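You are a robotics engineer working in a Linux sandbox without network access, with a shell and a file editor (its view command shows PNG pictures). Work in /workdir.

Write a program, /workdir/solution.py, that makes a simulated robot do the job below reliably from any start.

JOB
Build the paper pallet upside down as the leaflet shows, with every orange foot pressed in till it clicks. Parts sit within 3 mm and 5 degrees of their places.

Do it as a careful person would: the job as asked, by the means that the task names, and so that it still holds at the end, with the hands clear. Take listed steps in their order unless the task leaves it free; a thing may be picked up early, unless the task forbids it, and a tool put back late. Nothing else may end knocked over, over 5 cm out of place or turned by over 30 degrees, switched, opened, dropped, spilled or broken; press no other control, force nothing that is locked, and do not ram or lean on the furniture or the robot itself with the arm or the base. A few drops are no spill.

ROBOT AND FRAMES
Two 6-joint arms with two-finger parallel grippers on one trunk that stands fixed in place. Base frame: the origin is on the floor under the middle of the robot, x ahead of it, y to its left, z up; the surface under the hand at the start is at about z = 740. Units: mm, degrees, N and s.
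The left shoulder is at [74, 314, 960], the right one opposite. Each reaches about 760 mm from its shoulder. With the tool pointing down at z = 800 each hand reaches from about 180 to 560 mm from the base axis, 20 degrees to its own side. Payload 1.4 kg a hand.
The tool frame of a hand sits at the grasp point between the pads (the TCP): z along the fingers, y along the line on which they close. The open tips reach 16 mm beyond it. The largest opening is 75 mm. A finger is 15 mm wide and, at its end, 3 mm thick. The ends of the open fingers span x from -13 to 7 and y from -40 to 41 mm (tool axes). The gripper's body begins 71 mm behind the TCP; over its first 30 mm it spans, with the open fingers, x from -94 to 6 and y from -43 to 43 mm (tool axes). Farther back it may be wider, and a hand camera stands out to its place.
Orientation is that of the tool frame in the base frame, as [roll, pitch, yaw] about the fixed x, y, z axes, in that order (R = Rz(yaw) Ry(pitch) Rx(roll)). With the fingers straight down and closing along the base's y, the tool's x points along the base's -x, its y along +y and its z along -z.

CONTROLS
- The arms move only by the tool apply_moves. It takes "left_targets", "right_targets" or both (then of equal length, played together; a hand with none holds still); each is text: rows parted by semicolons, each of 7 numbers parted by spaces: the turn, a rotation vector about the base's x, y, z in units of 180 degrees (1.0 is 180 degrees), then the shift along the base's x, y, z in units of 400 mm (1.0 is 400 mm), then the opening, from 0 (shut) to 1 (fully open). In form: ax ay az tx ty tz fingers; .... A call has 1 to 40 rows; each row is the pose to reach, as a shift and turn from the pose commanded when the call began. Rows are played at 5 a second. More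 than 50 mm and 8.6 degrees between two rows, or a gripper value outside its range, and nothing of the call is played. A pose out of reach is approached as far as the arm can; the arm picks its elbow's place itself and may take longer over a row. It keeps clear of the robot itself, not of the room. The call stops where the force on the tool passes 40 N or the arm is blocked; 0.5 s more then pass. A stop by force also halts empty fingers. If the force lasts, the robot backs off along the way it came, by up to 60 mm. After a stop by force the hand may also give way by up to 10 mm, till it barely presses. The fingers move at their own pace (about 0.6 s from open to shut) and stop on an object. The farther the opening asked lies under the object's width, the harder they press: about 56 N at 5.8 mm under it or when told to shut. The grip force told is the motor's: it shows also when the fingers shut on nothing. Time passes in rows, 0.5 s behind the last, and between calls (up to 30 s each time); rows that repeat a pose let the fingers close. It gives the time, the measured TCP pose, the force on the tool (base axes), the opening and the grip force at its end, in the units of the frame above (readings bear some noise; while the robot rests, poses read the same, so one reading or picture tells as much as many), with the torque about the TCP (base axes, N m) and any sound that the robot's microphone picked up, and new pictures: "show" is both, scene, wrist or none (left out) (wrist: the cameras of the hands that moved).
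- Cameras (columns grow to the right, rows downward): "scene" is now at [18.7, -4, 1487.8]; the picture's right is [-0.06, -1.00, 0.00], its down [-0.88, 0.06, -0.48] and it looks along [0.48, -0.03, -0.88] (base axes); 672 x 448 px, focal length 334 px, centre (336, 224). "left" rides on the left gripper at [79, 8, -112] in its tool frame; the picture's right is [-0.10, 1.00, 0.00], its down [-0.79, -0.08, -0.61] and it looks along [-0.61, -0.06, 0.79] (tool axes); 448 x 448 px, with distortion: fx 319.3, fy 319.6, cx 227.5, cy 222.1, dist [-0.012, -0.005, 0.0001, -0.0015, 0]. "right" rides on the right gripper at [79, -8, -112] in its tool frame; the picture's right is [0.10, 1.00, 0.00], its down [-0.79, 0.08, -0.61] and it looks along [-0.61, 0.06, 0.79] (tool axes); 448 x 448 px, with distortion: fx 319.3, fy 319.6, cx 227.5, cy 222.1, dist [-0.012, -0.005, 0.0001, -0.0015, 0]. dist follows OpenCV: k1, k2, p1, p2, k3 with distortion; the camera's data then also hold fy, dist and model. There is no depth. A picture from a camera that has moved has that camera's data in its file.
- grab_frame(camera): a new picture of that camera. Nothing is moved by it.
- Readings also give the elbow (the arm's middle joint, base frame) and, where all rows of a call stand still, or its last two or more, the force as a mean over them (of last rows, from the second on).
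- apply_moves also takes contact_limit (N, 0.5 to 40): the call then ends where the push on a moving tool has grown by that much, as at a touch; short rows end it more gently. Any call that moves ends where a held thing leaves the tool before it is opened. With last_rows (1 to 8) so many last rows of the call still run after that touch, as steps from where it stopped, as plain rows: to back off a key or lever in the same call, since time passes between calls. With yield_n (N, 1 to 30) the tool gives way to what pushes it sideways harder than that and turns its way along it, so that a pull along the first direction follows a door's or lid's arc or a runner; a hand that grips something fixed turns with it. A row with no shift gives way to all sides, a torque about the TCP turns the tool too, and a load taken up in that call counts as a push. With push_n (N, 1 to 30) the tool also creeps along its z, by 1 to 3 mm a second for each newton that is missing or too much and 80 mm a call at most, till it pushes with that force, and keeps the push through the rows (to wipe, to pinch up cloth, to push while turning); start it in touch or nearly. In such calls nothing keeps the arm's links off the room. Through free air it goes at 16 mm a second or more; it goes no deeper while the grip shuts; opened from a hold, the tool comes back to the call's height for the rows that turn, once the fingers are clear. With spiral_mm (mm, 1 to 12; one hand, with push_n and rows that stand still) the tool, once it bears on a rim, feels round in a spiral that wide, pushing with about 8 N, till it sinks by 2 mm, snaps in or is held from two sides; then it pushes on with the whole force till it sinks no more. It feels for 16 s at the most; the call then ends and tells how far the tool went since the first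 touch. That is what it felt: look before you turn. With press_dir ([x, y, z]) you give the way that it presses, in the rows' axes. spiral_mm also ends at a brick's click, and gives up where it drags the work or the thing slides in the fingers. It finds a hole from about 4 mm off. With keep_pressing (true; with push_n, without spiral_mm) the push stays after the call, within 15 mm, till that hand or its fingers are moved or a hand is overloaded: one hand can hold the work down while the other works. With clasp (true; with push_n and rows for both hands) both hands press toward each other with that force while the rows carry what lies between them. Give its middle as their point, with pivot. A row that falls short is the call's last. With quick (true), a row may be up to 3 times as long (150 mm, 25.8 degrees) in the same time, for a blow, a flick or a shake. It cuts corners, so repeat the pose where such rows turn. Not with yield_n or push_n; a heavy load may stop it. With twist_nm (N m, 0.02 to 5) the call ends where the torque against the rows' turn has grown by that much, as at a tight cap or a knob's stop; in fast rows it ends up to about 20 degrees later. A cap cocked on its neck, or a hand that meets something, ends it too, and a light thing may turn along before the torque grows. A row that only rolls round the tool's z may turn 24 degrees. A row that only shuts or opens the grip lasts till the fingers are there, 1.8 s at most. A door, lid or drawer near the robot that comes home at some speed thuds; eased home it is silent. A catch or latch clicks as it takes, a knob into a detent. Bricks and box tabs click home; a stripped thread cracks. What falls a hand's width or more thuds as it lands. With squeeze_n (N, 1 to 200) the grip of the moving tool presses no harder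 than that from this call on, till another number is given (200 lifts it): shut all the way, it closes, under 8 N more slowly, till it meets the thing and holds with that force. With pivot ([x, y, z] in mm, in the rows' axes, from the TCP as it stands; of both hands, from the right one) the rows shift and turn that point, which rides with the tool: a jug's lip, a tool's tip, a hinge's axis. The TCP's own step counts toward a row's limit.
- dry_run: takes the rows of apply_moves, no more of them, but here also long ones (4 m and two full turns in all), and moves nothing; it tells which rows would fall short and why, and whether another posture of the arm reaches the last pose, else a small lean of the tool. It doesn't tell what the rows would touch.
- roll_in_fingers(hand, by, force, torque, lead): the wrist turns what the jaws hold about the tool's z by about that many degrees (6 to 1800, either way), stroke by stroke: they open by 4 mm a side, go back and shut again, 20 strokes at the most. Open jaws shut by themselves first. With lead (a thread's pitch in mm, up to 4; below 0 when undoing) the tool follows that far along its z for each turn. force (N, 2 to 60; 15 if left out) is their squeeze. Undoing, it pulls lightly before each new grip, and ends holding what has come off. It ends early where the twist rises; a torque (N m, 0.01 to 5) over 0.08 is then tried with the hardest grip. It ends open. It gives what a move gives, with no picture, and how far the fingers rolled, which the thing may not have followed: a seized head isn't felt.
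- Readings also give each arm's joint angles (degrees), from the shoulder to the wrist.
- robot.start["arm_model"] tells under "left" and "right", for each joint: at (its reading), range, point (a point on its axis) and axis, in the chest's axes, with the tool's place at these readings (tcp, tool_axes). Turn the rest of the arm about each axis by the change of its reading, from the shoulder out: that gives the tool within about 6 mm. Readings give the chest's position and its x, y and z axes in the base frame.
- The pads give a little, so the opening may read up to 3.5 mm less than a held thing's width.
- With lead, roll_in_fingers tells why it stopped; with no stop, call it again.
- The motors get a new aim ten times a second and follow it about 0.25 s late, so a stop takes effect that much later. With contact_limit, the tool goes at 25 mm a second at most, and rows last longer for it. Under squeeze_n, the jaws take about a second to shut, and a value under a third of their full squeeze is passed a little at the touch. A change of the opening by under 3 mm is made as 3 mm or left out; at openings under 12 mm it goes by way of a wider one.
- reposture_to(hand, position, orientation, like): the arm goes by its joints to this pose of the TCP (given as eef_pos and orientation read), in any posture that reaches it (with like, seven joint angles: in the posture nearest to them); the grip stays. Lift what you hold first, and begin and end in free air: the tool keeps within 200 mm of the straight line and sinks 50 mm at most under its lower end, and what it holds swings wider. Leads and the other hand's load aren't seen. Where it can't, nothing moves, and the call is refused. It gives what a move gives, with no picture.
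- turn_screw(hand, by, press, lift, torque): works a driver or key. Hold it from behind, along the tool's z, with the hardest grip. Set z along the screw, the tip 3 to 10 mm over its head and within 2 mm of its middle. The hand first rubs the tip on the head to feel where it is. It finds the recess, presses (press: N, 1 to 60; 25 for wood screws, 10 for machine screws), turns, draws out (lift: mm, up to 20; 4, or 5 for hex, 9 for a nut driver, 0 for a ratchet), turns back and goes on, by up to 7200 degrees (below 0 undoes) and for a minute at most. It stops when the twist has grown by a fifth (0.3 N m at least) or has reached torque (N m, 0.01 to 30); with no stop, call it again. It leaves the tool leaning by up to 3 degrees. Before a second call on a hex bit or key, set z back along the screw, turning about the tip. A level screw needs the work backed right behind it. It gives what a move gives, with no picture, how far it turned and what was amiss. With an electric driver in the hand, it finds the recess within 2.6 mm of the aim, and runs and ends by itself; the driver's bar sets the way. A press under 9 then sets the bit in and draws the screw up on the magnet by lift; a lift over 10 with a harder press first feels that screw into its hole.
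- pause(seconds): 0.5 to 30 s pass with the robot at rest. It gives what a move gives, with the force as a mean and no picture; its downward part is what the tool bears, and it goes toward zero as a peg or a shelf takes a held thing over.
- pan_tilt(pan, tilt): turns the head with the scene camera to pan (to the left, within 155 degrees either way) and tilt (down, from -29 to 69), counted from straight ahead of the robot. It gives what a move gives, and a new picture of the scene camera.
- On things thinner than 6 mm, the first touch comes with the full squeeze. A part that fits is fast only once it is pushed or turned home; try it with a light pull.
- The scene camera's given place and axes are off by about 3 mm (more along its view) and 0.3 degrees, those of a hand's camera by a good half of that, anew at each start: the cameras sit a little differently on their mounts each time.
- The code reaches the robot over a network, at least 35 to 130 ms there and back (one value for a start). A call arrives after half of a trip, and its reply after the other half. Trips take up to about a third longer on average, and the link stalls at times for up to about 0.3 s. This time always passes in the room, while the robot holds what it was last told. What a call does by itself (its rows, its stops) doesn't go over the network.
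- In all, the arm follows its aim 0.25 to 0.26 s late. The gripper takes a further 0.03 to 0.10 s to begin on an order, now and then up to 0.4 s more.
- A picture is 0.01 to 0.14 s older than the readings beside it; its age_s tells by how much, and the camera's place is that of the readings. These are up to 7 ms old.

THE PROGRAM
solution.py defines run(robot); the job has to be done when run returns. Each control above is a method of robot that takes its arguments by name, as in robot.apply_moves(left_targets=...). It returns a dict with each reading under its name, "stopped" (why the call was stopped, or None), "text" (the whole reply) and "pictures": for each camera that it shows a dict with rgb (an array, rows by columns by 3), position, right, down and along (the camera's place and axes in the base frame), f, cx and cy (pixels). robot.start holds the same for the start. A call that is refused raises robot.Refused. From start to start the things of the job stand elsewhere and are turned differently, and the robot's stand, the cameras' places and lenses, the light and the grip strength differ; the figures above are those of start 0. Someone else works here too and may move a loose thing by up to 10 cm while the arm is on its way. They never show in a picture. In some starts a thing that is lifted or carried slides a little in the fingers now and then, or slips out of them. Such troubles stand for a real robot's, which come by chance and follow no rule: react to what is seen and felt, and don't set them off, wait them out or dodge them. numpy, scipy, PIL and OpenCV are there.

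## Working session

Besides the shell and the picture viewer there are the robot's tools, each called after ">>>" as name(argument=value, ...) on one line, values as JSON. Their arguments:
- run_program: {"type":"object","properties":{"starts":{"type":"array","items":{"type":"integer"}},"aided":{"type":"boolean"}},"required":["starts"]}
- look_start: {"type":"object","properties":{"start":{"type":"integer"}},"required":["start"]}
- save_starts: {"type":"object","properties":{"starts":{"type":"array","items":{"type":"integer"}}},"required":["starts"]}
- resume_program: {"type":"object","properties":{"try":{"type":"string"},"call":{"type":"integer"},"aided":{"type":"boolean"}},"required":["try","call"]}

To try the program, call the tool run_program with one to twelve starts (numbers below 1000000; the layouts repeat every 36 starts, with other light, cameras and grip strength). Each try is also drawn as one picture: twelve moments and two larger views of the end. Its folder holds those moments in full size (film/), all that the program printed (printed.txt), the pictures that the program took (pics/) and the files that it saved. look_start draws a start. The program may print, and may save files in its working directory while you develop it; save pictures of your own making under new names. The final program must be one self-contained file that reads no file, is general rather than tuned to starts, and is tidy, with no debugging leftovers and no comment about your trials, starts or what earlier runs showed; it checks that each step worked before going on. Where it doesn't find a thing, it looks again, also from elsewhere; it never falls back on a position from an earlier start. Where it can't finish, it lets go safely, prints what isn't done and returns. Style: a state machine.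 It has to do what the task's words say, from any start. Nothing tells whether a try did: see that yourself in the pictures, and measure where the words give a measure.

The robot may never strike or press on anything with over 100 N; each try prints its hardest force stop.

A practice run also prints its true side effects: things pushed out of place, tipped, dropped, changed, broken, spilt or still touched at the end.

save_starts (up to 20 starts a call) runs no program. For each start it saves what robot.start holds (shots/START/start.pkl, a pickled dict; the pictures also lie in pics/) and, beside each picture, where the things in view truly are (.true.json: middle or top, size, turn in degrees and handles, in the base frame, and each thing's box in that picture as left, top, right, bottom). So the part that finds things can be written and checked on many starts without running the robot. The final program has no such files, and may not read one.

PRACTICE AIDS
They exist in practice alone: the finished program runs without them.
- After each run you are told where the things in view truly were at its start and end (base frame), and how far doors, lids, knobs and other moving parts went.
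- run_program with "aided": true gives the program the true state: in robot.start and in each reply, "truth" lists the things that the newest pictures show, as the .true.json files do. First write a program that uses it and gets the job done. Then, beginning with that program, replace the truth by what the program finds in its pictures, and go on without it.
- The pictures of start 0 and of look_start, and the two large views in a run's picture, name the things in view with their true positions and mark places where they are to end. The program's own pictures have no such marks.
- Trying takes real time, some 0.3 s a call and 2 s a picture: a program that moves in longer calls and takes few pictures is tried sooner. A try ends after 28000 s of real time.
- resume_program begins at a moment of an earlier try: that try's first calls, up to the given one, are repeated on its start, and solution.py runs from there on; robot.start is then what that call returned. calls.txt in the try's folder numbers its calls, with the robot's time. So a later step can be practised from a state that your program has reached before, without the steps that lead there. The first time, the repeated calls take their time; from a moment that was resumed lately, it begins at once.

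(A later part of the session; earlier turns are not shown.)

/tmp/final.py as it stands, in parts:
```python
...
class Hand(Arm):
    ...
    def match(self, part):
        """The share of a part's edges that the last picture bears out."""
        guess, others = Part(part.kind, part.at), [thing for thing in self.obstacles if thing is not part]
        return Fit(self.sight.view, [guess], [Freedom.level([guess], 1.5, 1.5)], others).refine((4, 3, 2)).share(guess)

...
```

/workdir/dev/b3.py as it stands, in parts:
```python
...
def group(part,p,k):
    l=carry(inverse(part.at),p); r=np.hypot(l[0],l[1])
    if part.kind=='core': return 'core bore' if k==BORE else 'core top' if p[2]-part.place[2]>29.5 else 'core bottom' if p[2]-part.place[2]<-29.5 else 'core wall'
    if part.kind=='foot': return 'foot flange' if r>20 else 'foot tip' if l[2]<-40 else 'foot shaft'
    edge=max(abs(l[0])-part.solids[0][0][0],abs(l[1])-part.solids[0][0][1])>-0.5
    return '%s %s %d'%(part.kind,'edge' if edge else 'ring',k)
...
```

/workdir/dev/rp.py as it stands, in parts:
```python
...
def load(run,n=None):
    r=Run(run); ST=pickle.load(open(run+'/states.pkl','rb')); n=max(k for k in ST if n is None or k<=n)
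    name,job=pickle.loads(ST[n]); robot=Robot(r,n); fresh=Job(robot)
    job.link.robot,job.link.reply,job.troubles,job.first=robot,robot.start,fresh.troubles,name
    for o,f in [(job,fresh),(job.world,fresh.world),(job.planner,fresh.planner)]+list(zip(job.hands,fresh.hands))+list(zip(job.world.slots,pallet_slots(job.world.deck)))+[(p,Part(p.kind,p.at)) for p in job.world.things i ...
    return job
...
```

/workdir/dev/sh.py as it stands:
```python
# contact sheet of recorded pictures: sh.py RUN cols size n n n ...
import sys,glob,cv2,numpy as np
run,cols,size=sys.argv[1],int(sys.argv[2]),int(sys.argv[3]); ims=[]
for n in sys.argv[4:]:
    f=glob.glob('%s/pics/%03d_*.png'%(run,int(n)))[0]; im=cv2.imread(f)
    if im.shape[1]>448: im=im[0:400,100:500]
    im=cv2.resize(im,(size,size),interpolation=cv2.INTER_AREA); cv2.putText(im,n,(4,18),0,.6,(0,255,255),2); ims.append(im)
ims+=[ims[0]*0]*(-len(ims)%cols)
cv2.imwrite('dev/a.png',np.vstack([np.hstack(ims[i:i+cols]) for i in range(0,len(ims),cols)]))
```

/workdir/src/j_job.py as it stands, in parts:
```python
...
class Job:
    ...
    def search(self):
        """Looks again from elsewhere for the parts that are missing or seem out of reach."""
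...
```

View /workdir/dev/a.png

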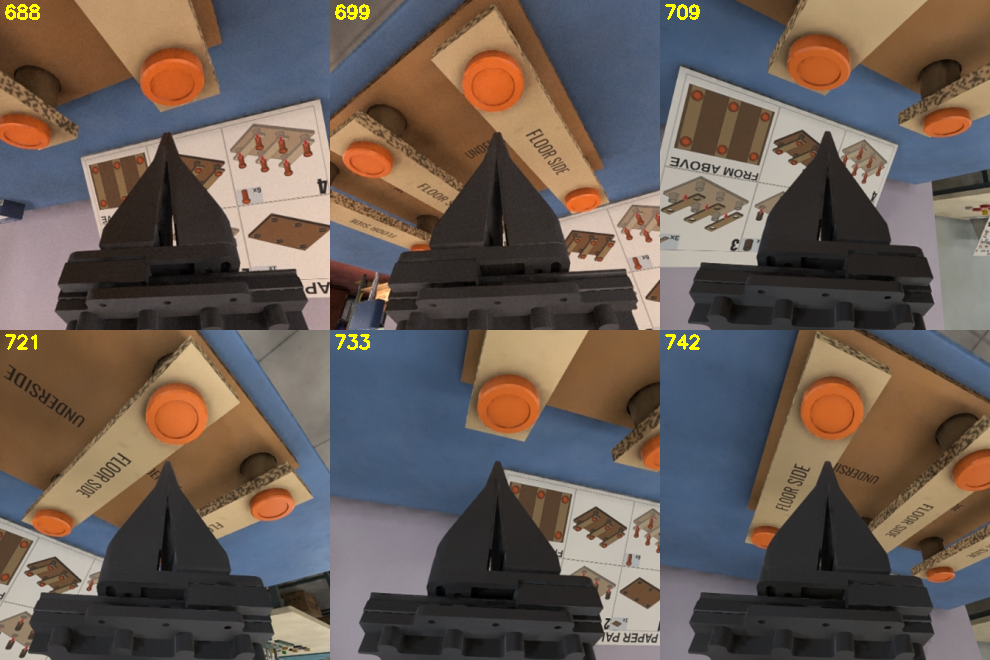

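```bash
cd /workdir; cat > dev/t2.py <<'EOF'
import glob,re,pickle,collections,numpy as np
C=collections.Counter(); odd=[]
for d in sorted(glob.glob('runs/0[3-5]*_start*')):
    try: L=open(d+'/log.txt').read().splitlines(); N,calls=pickle.load(open(d+'/notes.pkl','rb'))
    except Exception: continue
    state=None
    for l in L:
        m=re.match(r'(\d+) == (\w+)',l)
        if m: state=m.group(2)
        if "'snap'}" in l or "'snap'," in l and 'CALL' in l:
            C['snap in '+state]+=1
            if state!='press': odd.append((d,l[:40],state))
    P=[(int(l.split()[0]),np.array(re.search(r'\[(.*?)\]',l).group(1).split(),float),'True' in l) for l in L if ' PRESSED' in l]
    for n,at,ok in P:
        zs=[(k,t['centre'][2]) for k,c in enumerate(calls) for t in c[2].get('truth') or [] if 'foot' in t['name'] and np.hypot(*(np.array(t['centre'][:2])-at[:2]))<12 and t['centre'][2]<800]
        b=[z for k,z in zs if k<n-7]; a=[z for k,z in zs if k>=n]
        C[(b[-1] if b else None,ok,a[0] if a else None,a[-1] if a else None)]+=1
for k,v in C.most_common(): print(k,v)
print(odd[:8])
EOF
python dev/t2.py
```

```text
snap in press 455
(791.0, True, 791.0, 791.0) 229
(793.0, True, 791.0, 791.0) 224
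(793.0, False, 793.0, 791.0) 16
(791.0, False, 791.0, 791.0) 10
snap in _trial 4
(792.0, True, 791.0, 791.0) 1
snap in seat 1
(792.0, False, None, None) 1
(None, True, None, None) 1
[('runs/038_start108', "371    CALL apply_moves {} {'heard': 'sn", 'seat'), ('runs/039_start152', "14    CALL apply_moves {} {'heard': 'sna", '_trial'), ('runs/039_start152', "69    CALL apply_moves {} {'heard': 'sna", '_trial'), ('runs/040_start152', "66    CALL apply_moves {} {'heard': 'sna", '_trial'), ('runs/040_start152', "88    CALL apply_moves {} {'heard': 'sna", '_trial')]
```

>>> resume_program(try="053_start404", call=677, aided=true)

```text
start 404: the program ran to its end; ended at 1371 s after 1 calls; force stops 0; side effects: pp foot3 is still touched; picture: runs/056_start404/film.png
truly, at the start (base frame, mm): pallet deck middle [525.0, -30.0, 750.0], turned -90.0 degrees; pallet core middle [336.0, 51.0, 770.0], turned -86.0 degrees; pallet core middle [375.0, 307.0, 770.0], turned 69.0 degrees; pallet core middle [420.0, 474.0, 770.0], turned 155.0 degrees; pallet core middle [704.0, 220.0, 770.0], turned -68.0 degrees; pallet core middle [352.0, 464.0, 770.0], turned -177.0 degrees; pallet core middle [486.0, 234.0, 770.0], turned -28.0 degrees; pallet runner middle [485.0, -293.0, 748.0], turned -93.0 degrees; pallet runner middle [535.0, -388.0, 748.0], turned -85.0 degrees; pallet foot middle [463.0, 391.0, 761.0], turned 101.0 degrees; pallet foot middle [569.0, 370.0, 761.0], turned 26.0 degrees; pallet foot middle [572.0, 238.0, 761.0], turned 136.0 degrees; pallet foot middle [731.0, 102.0, 761.0], turned 179.0 degrees; pallet foot middle [707.0, 313.0, 761.0], turned -20.0 degrees; pallet foot middle [721.0, 434.0, 761.0], turned 65.0 degrees
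truly, at the end (base frame, mm): pallet deck middle [492.0, -32.0, 750.0], turned -90.0 degrees; pallet core middle [605.0, -31.0, 782.0], turned -108.0 degrees; pallet core middle [384.0, -33.0, 781.0], turned -170.0 degrees; pallet core middle [601.0, 129.0, 780.0], turned -1.0 degrees; pallet runner middle [499.0, -32.0, 824.0], turned -90.0 degrees; pallet runner middle [492.0, 128.0, 812.0], turned -90.0 degrees; pallet runner middle [495.0, -191.0, 812.0], turned 90.0 degrees; pallet foot middle [386.0, -33.0, 815.0], turned 169.0 degrees; pallet foot middle [384.0, -192.0, 791.0], turned 49.0 degrees; pallet foot middle [381.0, 127.0, 791.0], turned 93.0 degrees; pallet foot middle [607.0, -31.0, 792.0], turned 82.0 degrees; pallet foot middle [604.0, -191.0, 792.0], turned 78.0 degrees; pallet foot middle [601.0, 129.0, 791.0], turned -57.0 degrees; pallet leaflet middle [892.0, 68.0, 873.0], turned -91.0 degrees
heard None time 1370.8
pallet runner [499.0, -32.0, 824.0] 6
pallet runner [492.0, 128.0, 812.0] 0
pallet runner [495.0, -191.0, 812.0] 0
pallet foot [386.0, -33.0, 814.0] 6
pallet foot [384.0, -192.0, 791.0] 0
pallet foot [381.0, 127.0, 791.0] 0
pallet foot [607.0, -31.0, 792.0] 8
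pallet foot [604.0, -191.0, 792.0] 0
pallet foot [601.0, 129.0, 791.0] 0
```

>>> resume_program(try="053_start404", call=678, aided=true)

```text
start 404: the program ran to its end; ended at 1372 s after 1 calls; force stops 0; side effects: pp runner0 is still touched; picture: runs/057_start404/film.png
truly, at the start (base frame, mm): pallet deck middle [525.0, -30.0, 750.0], turned -90.0 degrees; pallet core middle [336.0, 51.0, 770.0], turned -86.0 degrees; pallet core middle [375.0, 307.0, 770.0], turned 69.0 degrees; pallet core middle [420.0, 474.0, 770.0], turned 155.0 degrees; pallet core middle [704.0, 220.0, 770.0], turned -68.0 degrees; pallet core middle [352.0, 464.0, 770.0], turned -177.0 degrees; pallet core middle [486.0, 234.0, 770.0], turned -28.0 degrees; pallet runner middle [485.0, -293.0, 748.0], turned -93.0 degrees; pallet runner middle [535.0, -388.0, 748.0], turned -85.0 degrees; pallet foot middle [463.0, 391.0, 761.0], turned 101.0 degrees; pallet foot middle [569.0, 370.0, 761.0], turned 26.0 degrees; pallet foot middle [572.0, 238.0, 761.0], turned 136.0 degrees; pallet foot middle [731.0, 102.0, 761.0], turned 179.0 degrees; pallet foot middle [707.0, 313.0, 761.0], turned -20.0 degrees; pallet foot middle [721.0, 434.0, 761.0], turned 65.0 degrees
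truly, at the end (base frame, mm): pallet deck middle [492.0, -32.0, 750.0], turned -90.0 degrees; pallet core middle [602.0, -31.0, 780.0], turned -108.0 degrees; pallet core middle [601.0, 129.0, 780.0], turned -1.0 degrees; pallet runner middle [492.0, -32.0, 814.0], turned -89.0 degrees; pallet runner middle [492.0, 128.0, 812.0], turned -90.0 degrees; pallet runner middle [495.0, -191.0, 812.0], turned 90.0 degrees; pallet foot middle [382.0, -33.0, 795.0], turned -178.0 degrees; pallet foot middle [384.0, -192.0, 791.0], turned 49.0 degrees; pallet foot middle [381.0, 127.0, 791.0], turned 93.0 degrees; pallet foot middle [602.0, -31.0, 791.0], turned 84.0 degrees; pallet foot middle [604.0, -191.0, 793.0], turned 78.0 degrees; pallet foot middle [601.0, 129.0, 791.0], turned -57.0 degrees; pallet leaflet middle [892.0, 68.0, 873.0], turned -91.0 degrees
heard snap time 1372.3
pallet runner [492.0, -32.0, 814.0] 1
pallet runner [492.0, 128.0, 812.0] 0
pallet runner [495.0, -191.0, 812.0] 0
pallet foot [382.0, -33.0, 795.0] 1
pallet foot [384.0, -192.0, 791.0] 0
pallet foot [381.0, 127.0, 791.0] 0
pallet foot [602.0, -31.0, 791.0] 0
pallet foot [604.0, -191.0, 793.0] 0
pallet foot [601.0, 129.0, 791.0] 0
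```

```bash
cd /workdir; python dev/sh.py runs/053_start396 5 256 361 365 367 369 371 373 378 380 382 384 575 587 597 605 564
```

```text
(no output)
```

View /workdir/dev/a.png

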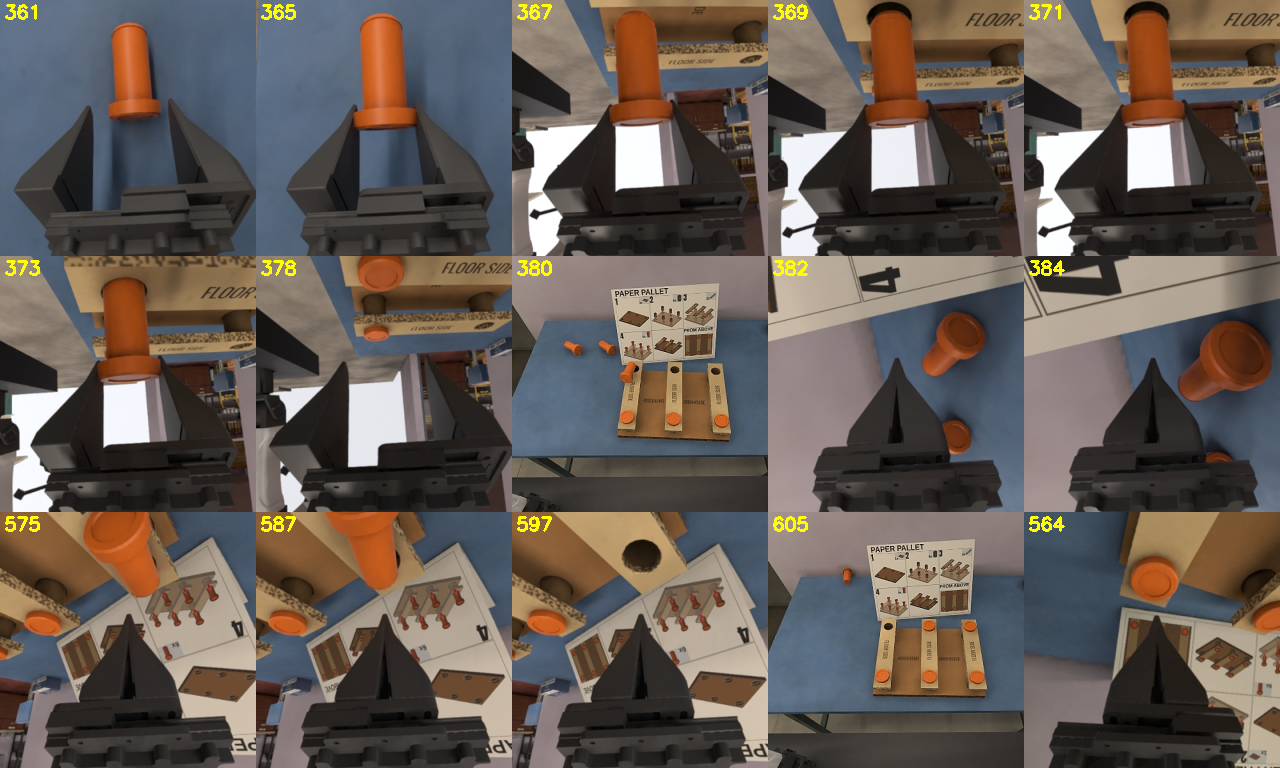

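```bash
cd /workdir; python dev/sh.py runs/053_start396 5 256 313 315 317 323 325 327 330 332 334 338 340 342 344 348 350 352 357 389 391 393
```

```text
(no output)
```

View /workdir/dev/a.png

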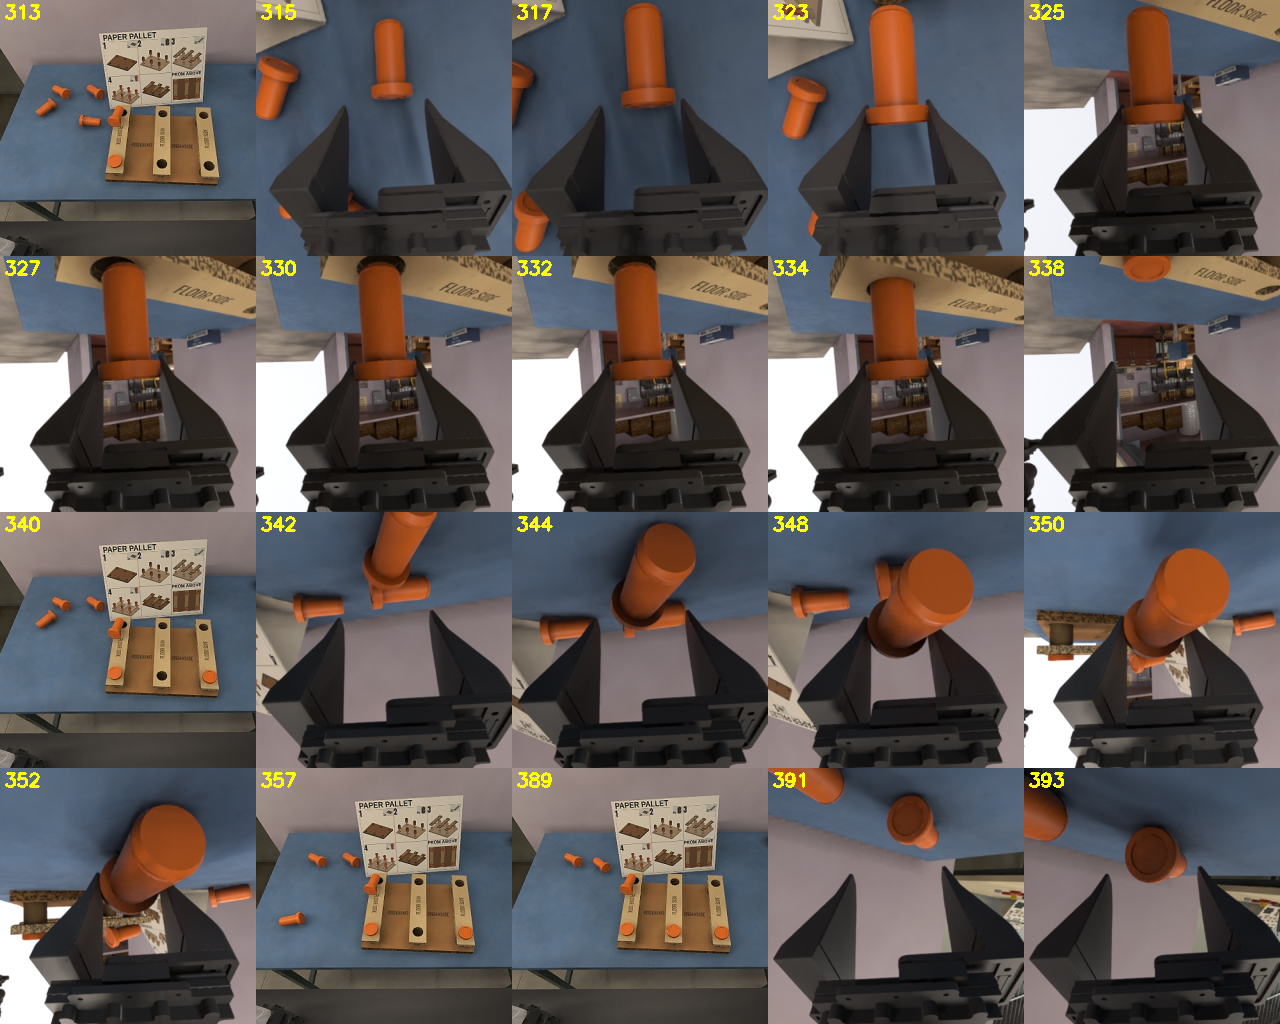

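```bash
cd /workdir; ls; wc -l src/*.py; cat src/j_job.py
```

```text
data
dev
pics
runs
shots
solution.py
src
src_021
src_024
src_025
src_051
src_052
start0
   165 src/a_geom.py
   257 src/b_arm.py
   203 src/c_parts.py
   315 src/d_view.py
   184 src/e_plan.py
   175 src/f_survey.py
   274 src/g_pallet.py
   311 src/h_planner.py
   459 src/i_hand.py
   227 src/j_job.py
  2570 total


# --------------------------------------------------------------------- job

MOST_TRANSFERS, MOST_MISHAPS, MOST_SEARCHES, MOST_PULLS, MOST_PRESSES = 80, 30, 4, 5, 4
HEAD_POSES = [dict(pan=0, tilt=58), dict(pan=-20, tilt=52), dict(pan=20, tilt=52)]


class Job:
    """The state machine: each state does one step, checks it, and gives the next state."""

    def __init__(self, robot):
        self.troubles = (Mishap, robot.Refused, ValueError, cv2.error)
        self.link, self.world = Link(robot), World()
        self.hands = [Hand(self.link, side, self.world) for side in SIDES]
        self.planner = Planner(self.hands, self.world)
        self.transfer = self.failed = None
        self.uncalibrated = list(self.hands)
        self.transfers = self.mishaps = self.searches = self.pulls = 0

    def run(self):
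        state = self.prepare
        while state:
            say("==", state.__name__)  #DEV
            checkpoint(self, state)  #DEV
            try:
                state = state()
            except self.troubles as trouble:
                print("Trouble:", trouble)
                say("TROUBLE", trouble, *[_tb.format_exc()] * (not isinstance(trouble, Mishap)))  #DEV
                self.failed, self.mishaps = state, self.mishaps + 1
                spare = MOST_MISHAPS - self.mishaps
                state = self.recover if spare > 0 else self.give_up if spare > -3 else self.report

    def prepare(self):
        """Takes the arms out of the scene camera's view and turns the head to the table."""
        for hand in self.hands:
            hand.follow([PARKED], rest=2)
        self.link.call("pan_tilt", **HEAD_POSES[0])
        return self.survey

    def survey(self):
        """With both arms out of the way, sees where everything lies."""
        for hand in self.hands:
            hand.park()
        if not self.world.update(self.link.view("scene"), [hand.held for hand in self.hands]):
            self.link.call("pan_tilt", **HEAD_POSES[(self.mishaps + 1) % len(HEAD_POSES)])
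            raise Mishap("the deck is not to be seen")
        compare_world(self.world)  #DEV
        if any(hand.held for hand in self.hands):
            return self.set_aside
        return self.calibrate if self.uncalibrated else self.plan

    def search(self):
        """Looks again from elsewhere for the parts that are missing or seem out of reach."""
        world = self.world
        self.searches += 1
        for part in world.loose():
            world.forget(part)
        del world.doubted[::2]
        for slot in world.slots:
            slot.seen_empty = False
        for head in HEAD_POSES[::-1]:
            self.link.call("pan_tilt", **head)
            world.update(self.link.view("scene"), [])
        for hand in self.hands:
            if any(map(world.missing, STEPS)):
                hand.sweep()
        return self.plan

    def calibrate(self):
        """Learns from pictures of the deck where each hand truly is."""
        while self.uncalibrated:
            hand = self.uncalibrated[-1]
            side, hand.calibration = SIDES[hand.side], Calibration(hand.side)
            for x, y, z, yaw, pitch in ((-100, 80, 220, -20, 0), (-50, 150, 190, -70, 10), (-40, 60, 150, 10, 0)):
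                hand.travel(pose(self.world.deck.place + [x, side * y, z], rot_z(side * yaw) @ rot_y(pitch) @ DOWN))
                hand.look()
            hand.park()
            self.uncalibrated.pop()
        return self.plan

    def plan(self):
        """Chooses the next move toward filling the free slots of the earliest unfinished step."""
        slots = [slot for slot in self.world.slots if slot.part is None]
        if not slots or self.transfers >= MOST_TRANSFERS:
            return self.press
        if self.pulls < MOST_PULLS:
            self.transfer = self.planner.deck_pull()
            self.pulls += 1 if self.transfer else MOST_PULLS
            if self.transfer:
                say("PULL", self.transfer.arm.side, self.transfer.take[:3, 3], self.transfer.goal[:3, 3] - self.world.deck.place, round(self.transfer.cost, 1))  #DEV
                return self.pull if self.transfer.part is self.world.deck else self.sight
        self.transfers += 1
        self.transfer = self.planner.next_transfer([slot for slot in slots if slot.kind == slots[0].kind])
        t = self.transfer  #DEV
        if t: say("PLAN", t.part.kind, t.arm.side, t.part.place, "->", t.goal[:3, 3], "slot" if t.slot else "", "a%d l%d s%d k%d" % (t.grasp.along, t.grasp.lean, t.grasp.short, t.grasp.skew), round(t.cost, 1))  #DEV
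        return self.sight if self.transfer else self.search if self.searches < MOST_SEARCHES else self.press

    def pull(self):
        self.transfer.arm.pull(self.transfer)
        return self.survey

    def sight(self):
        """Looks at the part from close by; one that already sits in a slot stays there."""
        hand, part = self.transfer.arm, self.transfer.part
        part.failures += 1
        hand.opening = self.transfer.grasp.opening
        hand.travel(backed_off(self.transfer.take))
        hand.find(part)
        slot = self.world.slot_at(part)
        if slot and slot.holds(part):
            slot.fill(part)
            return self.survey
        return {STROKE: self.rake, HOOK: self.pull}.get(self.transfer.grasp, self.take)

    def rake(self):
        self.transfer.arm.rake(self.transfer)
        return self.survey

    def take(self):
        self.transfer.arm.take(self.transfer)
        return self.seat if self.transfer.slot else self.set_down

    def set_down(self):
        transfer = self.transfer
        transfer.arm.set_down(transfer.goal, transfer.put, transfer.grasp.opening)
        transfer.part.failures -= 1
        if transfer.grasp not in GRASPS[transfer.part.kind]:
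            self.planner.fetched.append(transfer.part)
        return self.survey

    def seat(self):
        hand, slot, part = self.transfer.arm, self.transfer.slot, self.transfer.part
        slot.seen_empty = False
        if not hand.seat(slot, self.transfer.put):
            raise Mishap("a %s does not go in" % part.kind)
        part.at = slot.settled(part)
        hand.let_go(self.transfer.grasp.opening)
        return self.check

    def check(self):
        """Sees whether the part that was let go sits in its slot."""
        hand, slot, part = self.transfer.arm, self.transfer.slot, self.transfer.part
        hand.look()
        if not hand.inspect(part):
            self.world.forget(part)
            raise Mishap("a %s is not where it was let go" % part.kind)
        compare(hand, part)  #DEV
        if not slot.holds(part):
            raise Mishap("a %s does not sit in its place" % part.kind)
        slot.fill(part)
        return self.survey

    def press(self):
        """Presses each foot, and again while a click is lacking: a foot may have clicked as it was put in."""
        feet = [slot for slot in self.world.slots if slot.kind == "foot" and slot.part]
        most = MOST_PRESSES if self.link.clicks < len(feet) else 1
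        slots = [slot for slot in feet if not slot.clicked and slot.presses < most]
        if not slots:
            return self.finish
        slot = min(slots, key=lambda slot: (slot.presses, -slot.at[1, 3]))
        slot.presses += 1
        choice = self.planner.press(slot)
        if choice:
            hand, tool = choice
            for other in self.hands:
                if other is not hand:
                    other.park()
            slot.clicked = hand.press(slot, tool)
            say("PRESSED", slot.at[:3, 3], slot.clicked, self.link.sounds)  #DEV
        return self.press

    def recover(self):
        """Lifts the hands clear, forgets a part that has left the fingers, and shuns the pose that failed."""
        if self.failed in (self.sight, self.take, self.rake, self.pull):
            self.transfer.arm.failed_poses.append(self.transfer.take)
        elif self.failed in (self.set_down, self.seat, self.check):
            self.transfer.arm.failed_poses.append(self.transfer.put)
        for hand in self.hands:
            if hand.held and hand.width < self.transfer.grasp.width - 9:
                self.world.forget(hand.held)
                hand.held = None
            if np.abs(hand.q - PARKED).max() > 5 and hand.tool[2, 3] < TABLE + 180:
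                hand.glide(raised(hand.tool, 40))
        holding = self.transfer and self.transfer.arm.held
        return self.set_aside if holding and self.failed != self.set_aside else self.survey

    def set_aside(self):
        """Frees a hand that still holds a part after a mishap."""
        hand, grasp = self.transfer.arm, self.transfer.grasp
        aside = self.planner.set_aside(hand, grasp)
        if aside:
            hand.set_down(aside.goal, aside.put, grasp.opening)
        else:
            hand.set_down(self.transfer.origin, self.transfer.take, grasp.opening)
        return self.survey if self.mishaps < MOST_MISHAPS else self.press

    def give_up(self):
        """Puts down what is held, and presses the feet that are in."""
        for hand in self.hands:
            if hand.held and self.failed != self.set_aside:
                return self.set_aside
            if hand.held:
                hand.unload()
        return self.press

    def finish(self):
        """Takes the hands away and looks the pallet over; what has come undone is done again."""
        for hand in self.hands:
            hand.park()
        seated = len(self.world.seated())
        self.world.update(self.link.view("scene"), [hand.held for hand in self.hands])
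        compare_world(self.world)  #DEV
        return self.plan if len(self.world.seated()) < seated and self.mishaps < MOST_MISHAPS else self.report

    def report(self):
        seated = [part.kind for part in self.world.seated()]
        lacks = ["%d of the %s parts not in place" % (COUNTS[kind] - seated.count(kind), kind)
                 for kind in STEPS if seated.count(kind) < COUNTS[kind]]
        if self.link.clicks < COUNTS["foot"]:
            lacks.append("%d feet not clicked in" % (COUNTS["foot"] - self.link.clicks))
        print("Not done: " + ", ".join(lacks) if lacks else "The pallet is built, and all six feet clicked.")


def run(robot):
    Job(robot).run()
```

```bash
cd /workdir; cat src/g_pallet.py
```

```text
# ------------------------------------------------------------------ pallet

STEPS = ("core", "runner", "foot")
CORE_SEAT = DECK_HALF[2] - RECESS_DEPTH + CORE_HALF
RUNNER_SEAT = CORE_SEAT + CORE_HALF - RUNNER_BORE_DEPTH + RUNNER_HALF[2]
FOOT_SEAT = RUNNER_SEAT + RUNNER_HALF[2] - FLANGE_UNDER
MARKS = {"core": [(0, 0, -CORE_HALF), (0, 0, CORE_HALF)], "runner": [(-HOLE_OUT, 0, 0), (HOLE_OUT, 0, 0)],
         "foot": [(0, 0, FLANGE_UNDER)]}
PLAY = {"core": 1.3, "runner": 1.0, "foot": 0.0}
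MOST_PROUD = {"core": 4.0, "runner": 3.0, "foot": 8.0}
MARGINS = {"core": 0.0, "runner": 4.0, "foot": 0.0}  # A touch on its end tips a seated runner off.
LET_GO = {"core": 0.0, "runner": 0.0, "foot": 38.0}
FIRST_TOUCH = {"core": RECESS_DEPTH, "runner": RUNNER_BORE_DEPTH, "foot": FOOT_HALF + FLANGE_UNDER - LET_GO["foot"]}


class Slot:
    """A place of the finished pallet, the slots that it rests on, and the part that fills it."""

    def __init__(self, kind, deck, on_deck, supports=()):
        self.kind, self.deck, self.on_deck, self.supports = kind, deck, on_deck, supports
        self.part, self.clicked, self.presses = None, False, 0
        self.seen_empty, self.best_match, self.alarms = False, 0.0, 0

    @property
    def at(self):
        return self.deck.at @ self.on_deck

    @property
    def release(self):
        """The pose in which the hand lets the part go."""
        return raised(self.at, LET_GO[self.kind])

    @property
    def aim(self):
        """The pose of release, as the parts beneath truly lie."""
        aim, beneath = self.release, [slot.part for slot in self.supports]
        if self.kind == "runner":
            first, second = (core.place for core in beneath)
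            aim = pose(np.r_[(first + second)[:2] / 2, aim[2, 3]], rot_z(heading(second - first)))
        elif self.kind == "foot":
            holes = carry(beneath[0].at, MARKS["runner"])
            aim[:2, 3] = min(holes, key=lambda hole: np.linalg.norm(hole - aim[:3, 3]))[:2]
        return aim

    def trial(self, part, failed):
        """The pose to aim the part at, ever farther to alternate sides after so many failed tries."""
        way = rot_z(heading(self.at[:3, 0]) + (180 if self.kind == "runner" else 137) * failed)[:, 0]
        return shifted(nearest_pose(part, self.aim), way * min(1.8 * failed, 1.2 + 0.5 * failed))

    def heights(self, part):
        """How far the part's marks lie above the pose of release."""
        return carry(part.at, MARKS[self.kind])[:, 2] - carry(nearest_pose(part, self.release), MARKS[self.kind])[:, 2]

    def holds(self, part):
        """Whether the part sits in this slot, as far as pictures can tell."""
        off = carry(part.at, MARKS[self.kind]) - carry(nearest_pose(part, self.at), MARKS[self.kind])
        return np.linalg.norm(off[:, :2], axis=1).max() < 6 and off[:, 2].max() < MOST_PROUD[self.kind]

    def settled(self, part):
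        """The part's pose as far as this slot allows it."""
        middle = np.r_[self.aim[:2, 3], self.at[2, 3]]
        off = (part.place - middle) * [1, 1, 0]
        return pose(middle + unit(off) * min(np.linalg.norm(off), PLAY[self.kind]), rot_z(heading(part.at[:, 0])))

    def guesses(self):
        """The poses that a part may have come to here: seated, on the rim, or caught in it askew."""
        poses = [self.at, raised(self.at, {"core": RECESS_DEPTH, "runner": RUNNER_BORE_DEPTH, "foot": 30}[self.kind])]
        for out, up, tilt, ways in ((5, 5, 15, SPINS[::4]), (21, 4, 61, SPINS[::2])) if self.kind == "core" else ():
            poses += [nudged(self.at, np.r_[out * way + up * UP, tilt * np.cross(UP, way)]) for way in ways[:, :3, 0]]
        return poses

    def shows(self, view):
        """What the hole for a core or a foot shows: "hole" if it is plainly empty, "foot", or None."""
        if self.kind == "core":
            return "hole" if shows_floor(view, self.at[:3, 3] - CORE_HALF * UP) else None
        top = raised(self.supports[0].part.at, RUNNER_HALF[2])
        beside = carry(top, [(x, 18, 0) for x in (-70, 0, 70)])
        pixels = view.pixels(np.vstack([np.r_[self.aim[:2, 3], top[2, 3]], beside]))
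        light, redness, sunlit = (view.sample(plane, pixels) for plane in (view.light, view.redness, view.sunlit))
        if light[0] < np.median(light[1:]) - 1.05:
            return "hole"
        return "foot" if redness[0] > 0.45 or sunlit[0] > 0.5 else None

    @property
    def ready(self):
        return self.part is None and all(support.part for support in self.supports)

    def fill(self, part):
        if self.part:
            self.part.margin = 0.0
        self.part, self.clicked, self.presses, self.best_match = part, False, 0, 0.0
        if part:
            part.at, part.margin = self.settled(part), MARGINS[self.kind]


def pallet_slots(deck):
    cores = {(x, y): Slot("core", deck, pose((x, y, CORE_SEAT))) for x, y in HOLES}
    runners = {x: Slot("runner", deck, pose((x, 0, RUNNER_SEAT), rot_z(90)), [cores[x, -HOLE_OUT], cores[x, HOLE_OUT]])
               for x in COLUMNS}
    feet = [Slot("foot", deck, pose((x, y, FOOT_SEAT)), [runners[x]]) for x, y in HOLES]
    return [*cores.values(), *runners.values(), *feet]


def nearest_pose(part, at):
    """Of the poses that look just like `at`, the one nearest to the part's own."""
    if part.kind in ("deck", "runner"):
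        return at if at[:3, 0] @ part.at[:3, 0] > 0 else at @ pose(turn=rot_z(180))
    reversed_ = part.kind == "core" and part.axis @ at[:3, 2] < 0
    return pose(at[:3, 3], swing(part.axis, -at[:3, 2] if reversed_ else at[:3, 2]) @ part.at[:3, :3])


class World:
    """What is known of the table: its outline, the leaflet, the deck, the parts and the pallet's slots."""

    def __init__(self):
        self.outline = self.leaflet = self.deck = self.deck_found = None
        self.parts, self.slots, self.doubted = [], [], []
        self.scene_error, self.jolted = np.eye(4), False

    @property
    def things(self):
        return [thing for thing in (self.deck, self.leaflet) if thing] + self.parts

    def seated(self):
        return [slot.part for slot in self.slots if slot.part]

    def loose(self, kind=None):
        return [part for part in self.parts if part not in self.seated() and kind in (None, part.kind)]

    def missing(self, kind):
        return COUNTS[kind] - sum(part.kind == kind for part in self.parts)

    def ground(self, place):
        """The point of the table or the deck beneath this place."""
        on_deck = self.deck.distance(np.r_[place[:2], self.deck.place[2]]) < 0
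        return np.r_[place[:2], DECK_TOP if on_deck else TABLE]

    def slot_at(self, part):
        """The slot, ready for its part, at which this part lies; or None."""
        return next((slot for slot in self.slots if slot.kind == part.kind and slot.ready
                     and np.linalg.norm(slot.at[:2, 3] - part.place[:2]) < 28
                     and part.place[2] > slot.at[2, 3] - 8), None)

    def forget(self, part):
        """Takes a part for missing, and all that rested on it for loose."""
        self.parts.remove(part)
        for slot in self.slots:
            if slot.part is part or not all(support.part for support in slot.supports):
                slot.fill(None)

    def discover(self, view):
        """Finds table, leaflet and deck in a picture of the scene camera, and how that camera sits."""
        self.outline = table_outline(view)
        if self.outline is None:
            return False
        survey = Survey(view, self.outline)
        self.leaflet = survey.leaflet()
        self.deck = survey.find("deck", self.things)
        if self.deck:
            given = view.camera
            mount = Freedom(None, view.eye, np.diag([2.5, 2.5, 4, 0.25, 0.25, 0.25]))
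            Fit(view, [self.deck], [mount, Freedom.level([self.deck], 20, 2)]).refine((3, 2, 2))
            self.scene_error, view.camera = inverse(given) @ view.camera, given
            self.slots, self.deck_found = pallet_slots(self.deck), self.deck.at
        return self.deck is not None

    def follow_deck(self, survey):
        """Notices if the deck has been moved; tells whether it was found."""
        deck, riders = Part("deck", self.deck.at), self.seated()
        fit = Fit(survey.view, [deck], [Freedom.level([deck], 4, 1.5)], self.parts).refine((4, 3, 2, 2))
        if fit.share(deck) < 0.55:
            deck = survey.find("deck", [thing for thing in self.things if thing not in [self.deck] + riders])
            if deck is None:
                return False
        motion = nearest_pose(self.deck, deck.at) @ inverse(self.deck.at)
        corners = self.deck.hulls()[0]
        say("deck", np.abs(carry(motion, corners) - corners).max(), fit.share(fit.parts[0]))  #DEV
        if np.abs(carry(motion, corners) - corners).max() > 1.5:
            for thing in [self.deck] + riders:
                thing.at = motion @ thing.at
        self.jolted = False
        return True

    def looks_seated(self, slot, view):
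        """Whether the scene camera still shows the slot's part; a core under a runner shows only through the hole."""
        if slot.kind == "foot":
            return slot.shows(view) != "hole"
        loaded = any(slot in other.supports for other in self.slots if other.part)
        if loaded and slot.kind == "core":
            holes = [other for other in self.slots
                     if other.ready and np.allclose(other.on_deck[:2, 3], slot.on_deck[:2, 3])]
            return all(hole.shows(view) for hole in holes)
        part = Part(slot.kind, slot.part.at)
        others = [thing for thing in self.things if thing is not slot.part]
        fit = Fit(view, [part], [Freedom.level([part], 1.5, 1)], others).refine((3, 2, 2))
        slot.best_match = max(slot.best_match, fit.share(part))
        return fit.shown[0] < 12 or fit.share(part) > (0.3 if loaded else max(0.45, slot.best_match - 0.22))

    def follow_seated(self, view):
        """Forgets the parts that no longer look seated, unless their slots have often raised this alarm."""
        for slot in self.slots[::-1]:
            if slot.part and slot.alarms < 3 and not self.looks_seated(slot, view):
                say("lost", slot.kind, slot.part.place, "seated", slot.best_match)  #DEV
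                slot.alarms += 1
                self.forget(slot.part)

    def follow_loose(self, view, held):
        """Fits the loose parts to a picture and forgets those that match badly; gives those that matched in part."""
        unsure = []
        for part in [part for part in self.loose() if part not in held]:
            at = part.at
            fit = Fit(view, [part], [Freedom.level([part], 4, 4)], self.things).refine((3, 2, 2))
            if np.linalg.norm(part.place - at[:3, 3]) < 3:
                part.at = at
            if fit.shown[0] > 12 and fit.share(part) < 0.6:
                say("lost", part.kind, at[:3, 3], fit.shown, fit.matched)  #DEV
                self.forget(part)
                part.at = at
                if fit.share(part) > 0.35:
                    unsure.append(part)
        return unsure

    def seek_in_slot(self, view, slot):
        """The part that lies unknown at this slot, or None."""
        middle = slot.at[None, :3, 3]
        if any(part.distance(middle)[0] < 10 or part.hides(view.eye, middle, 10, 0)[0] for part in self.loose()):
            return None
        if slot.kind != "runner" and slot.shows(view) != {"core": None, "foot": "foot"}[slot.kind]:
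            return None
        parts = [Part(slot.kind, at) for at in slot.guesses()]
        fits = [Fit(view, [part], [Freedom.level([part], 1.5, 1.5)], self.things).refine((2, 2)) for part in parts]
        shares = [fit.matched[0] / max(fit.shown[0], 20) for fit in fits]
        shares[0] += 0.15
        if max(shares) > {"core": 0.55, "runner": 0.75, "foot": 0.0}[slot.kind]:
            say("found in slot", slot.kind, slot.at[:3, 3], np.array(shares) * 100)  #DEV
            return parts[np.argmax(shares)]
        return None

    def seek_parts(self, survey):
        """Looks for the missing parts: in the slots, then on the table and the deck."""
        for slot in self.slots:
            open_ = slot.ready and not slot.seen_empty and self.missing(slot.kind)
            part = self.seek_in_slot(survey.view, slot) if open_ else None
            if part:
                self.parts.append(part)
                if slot.kind == "foot" and slot.holds(part):
                    slot.fill(part)
        for kind in ("foot", "runner", "core"):
            while self.missing(kind):
                part = survey.find(kind, self.things, self.doubted)
                if part is None:
                    break
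                say("found", part.kind, part.place, part.axis, round(survey.last, 2))  #DEV
                part.seen_from = survey.view.eye
                self.parts.append(part)

    def update(self, view, held):
        """Brings all up to date from a picture of the scene camera; tells whether the deck was found."""
        if self.deck is None and not self.discover(view):
            return False
        view.camera = view.camera @ self.scene_error
        survey = Survey(view, self.outline)
        if not self.follow_deck(survey):
            return False
        self.follow_seated(view)
        unsure = self.follow_loose(view, held)
        self.seek_parts(survey)
        for part in unsure:
            if self.missing(part.kind) and all(other.distance(part.place) > 5 for other in self.parts):
                say("kept", part.kind, part.place)  #DEV
                self.parts.append(part)
        return True
```

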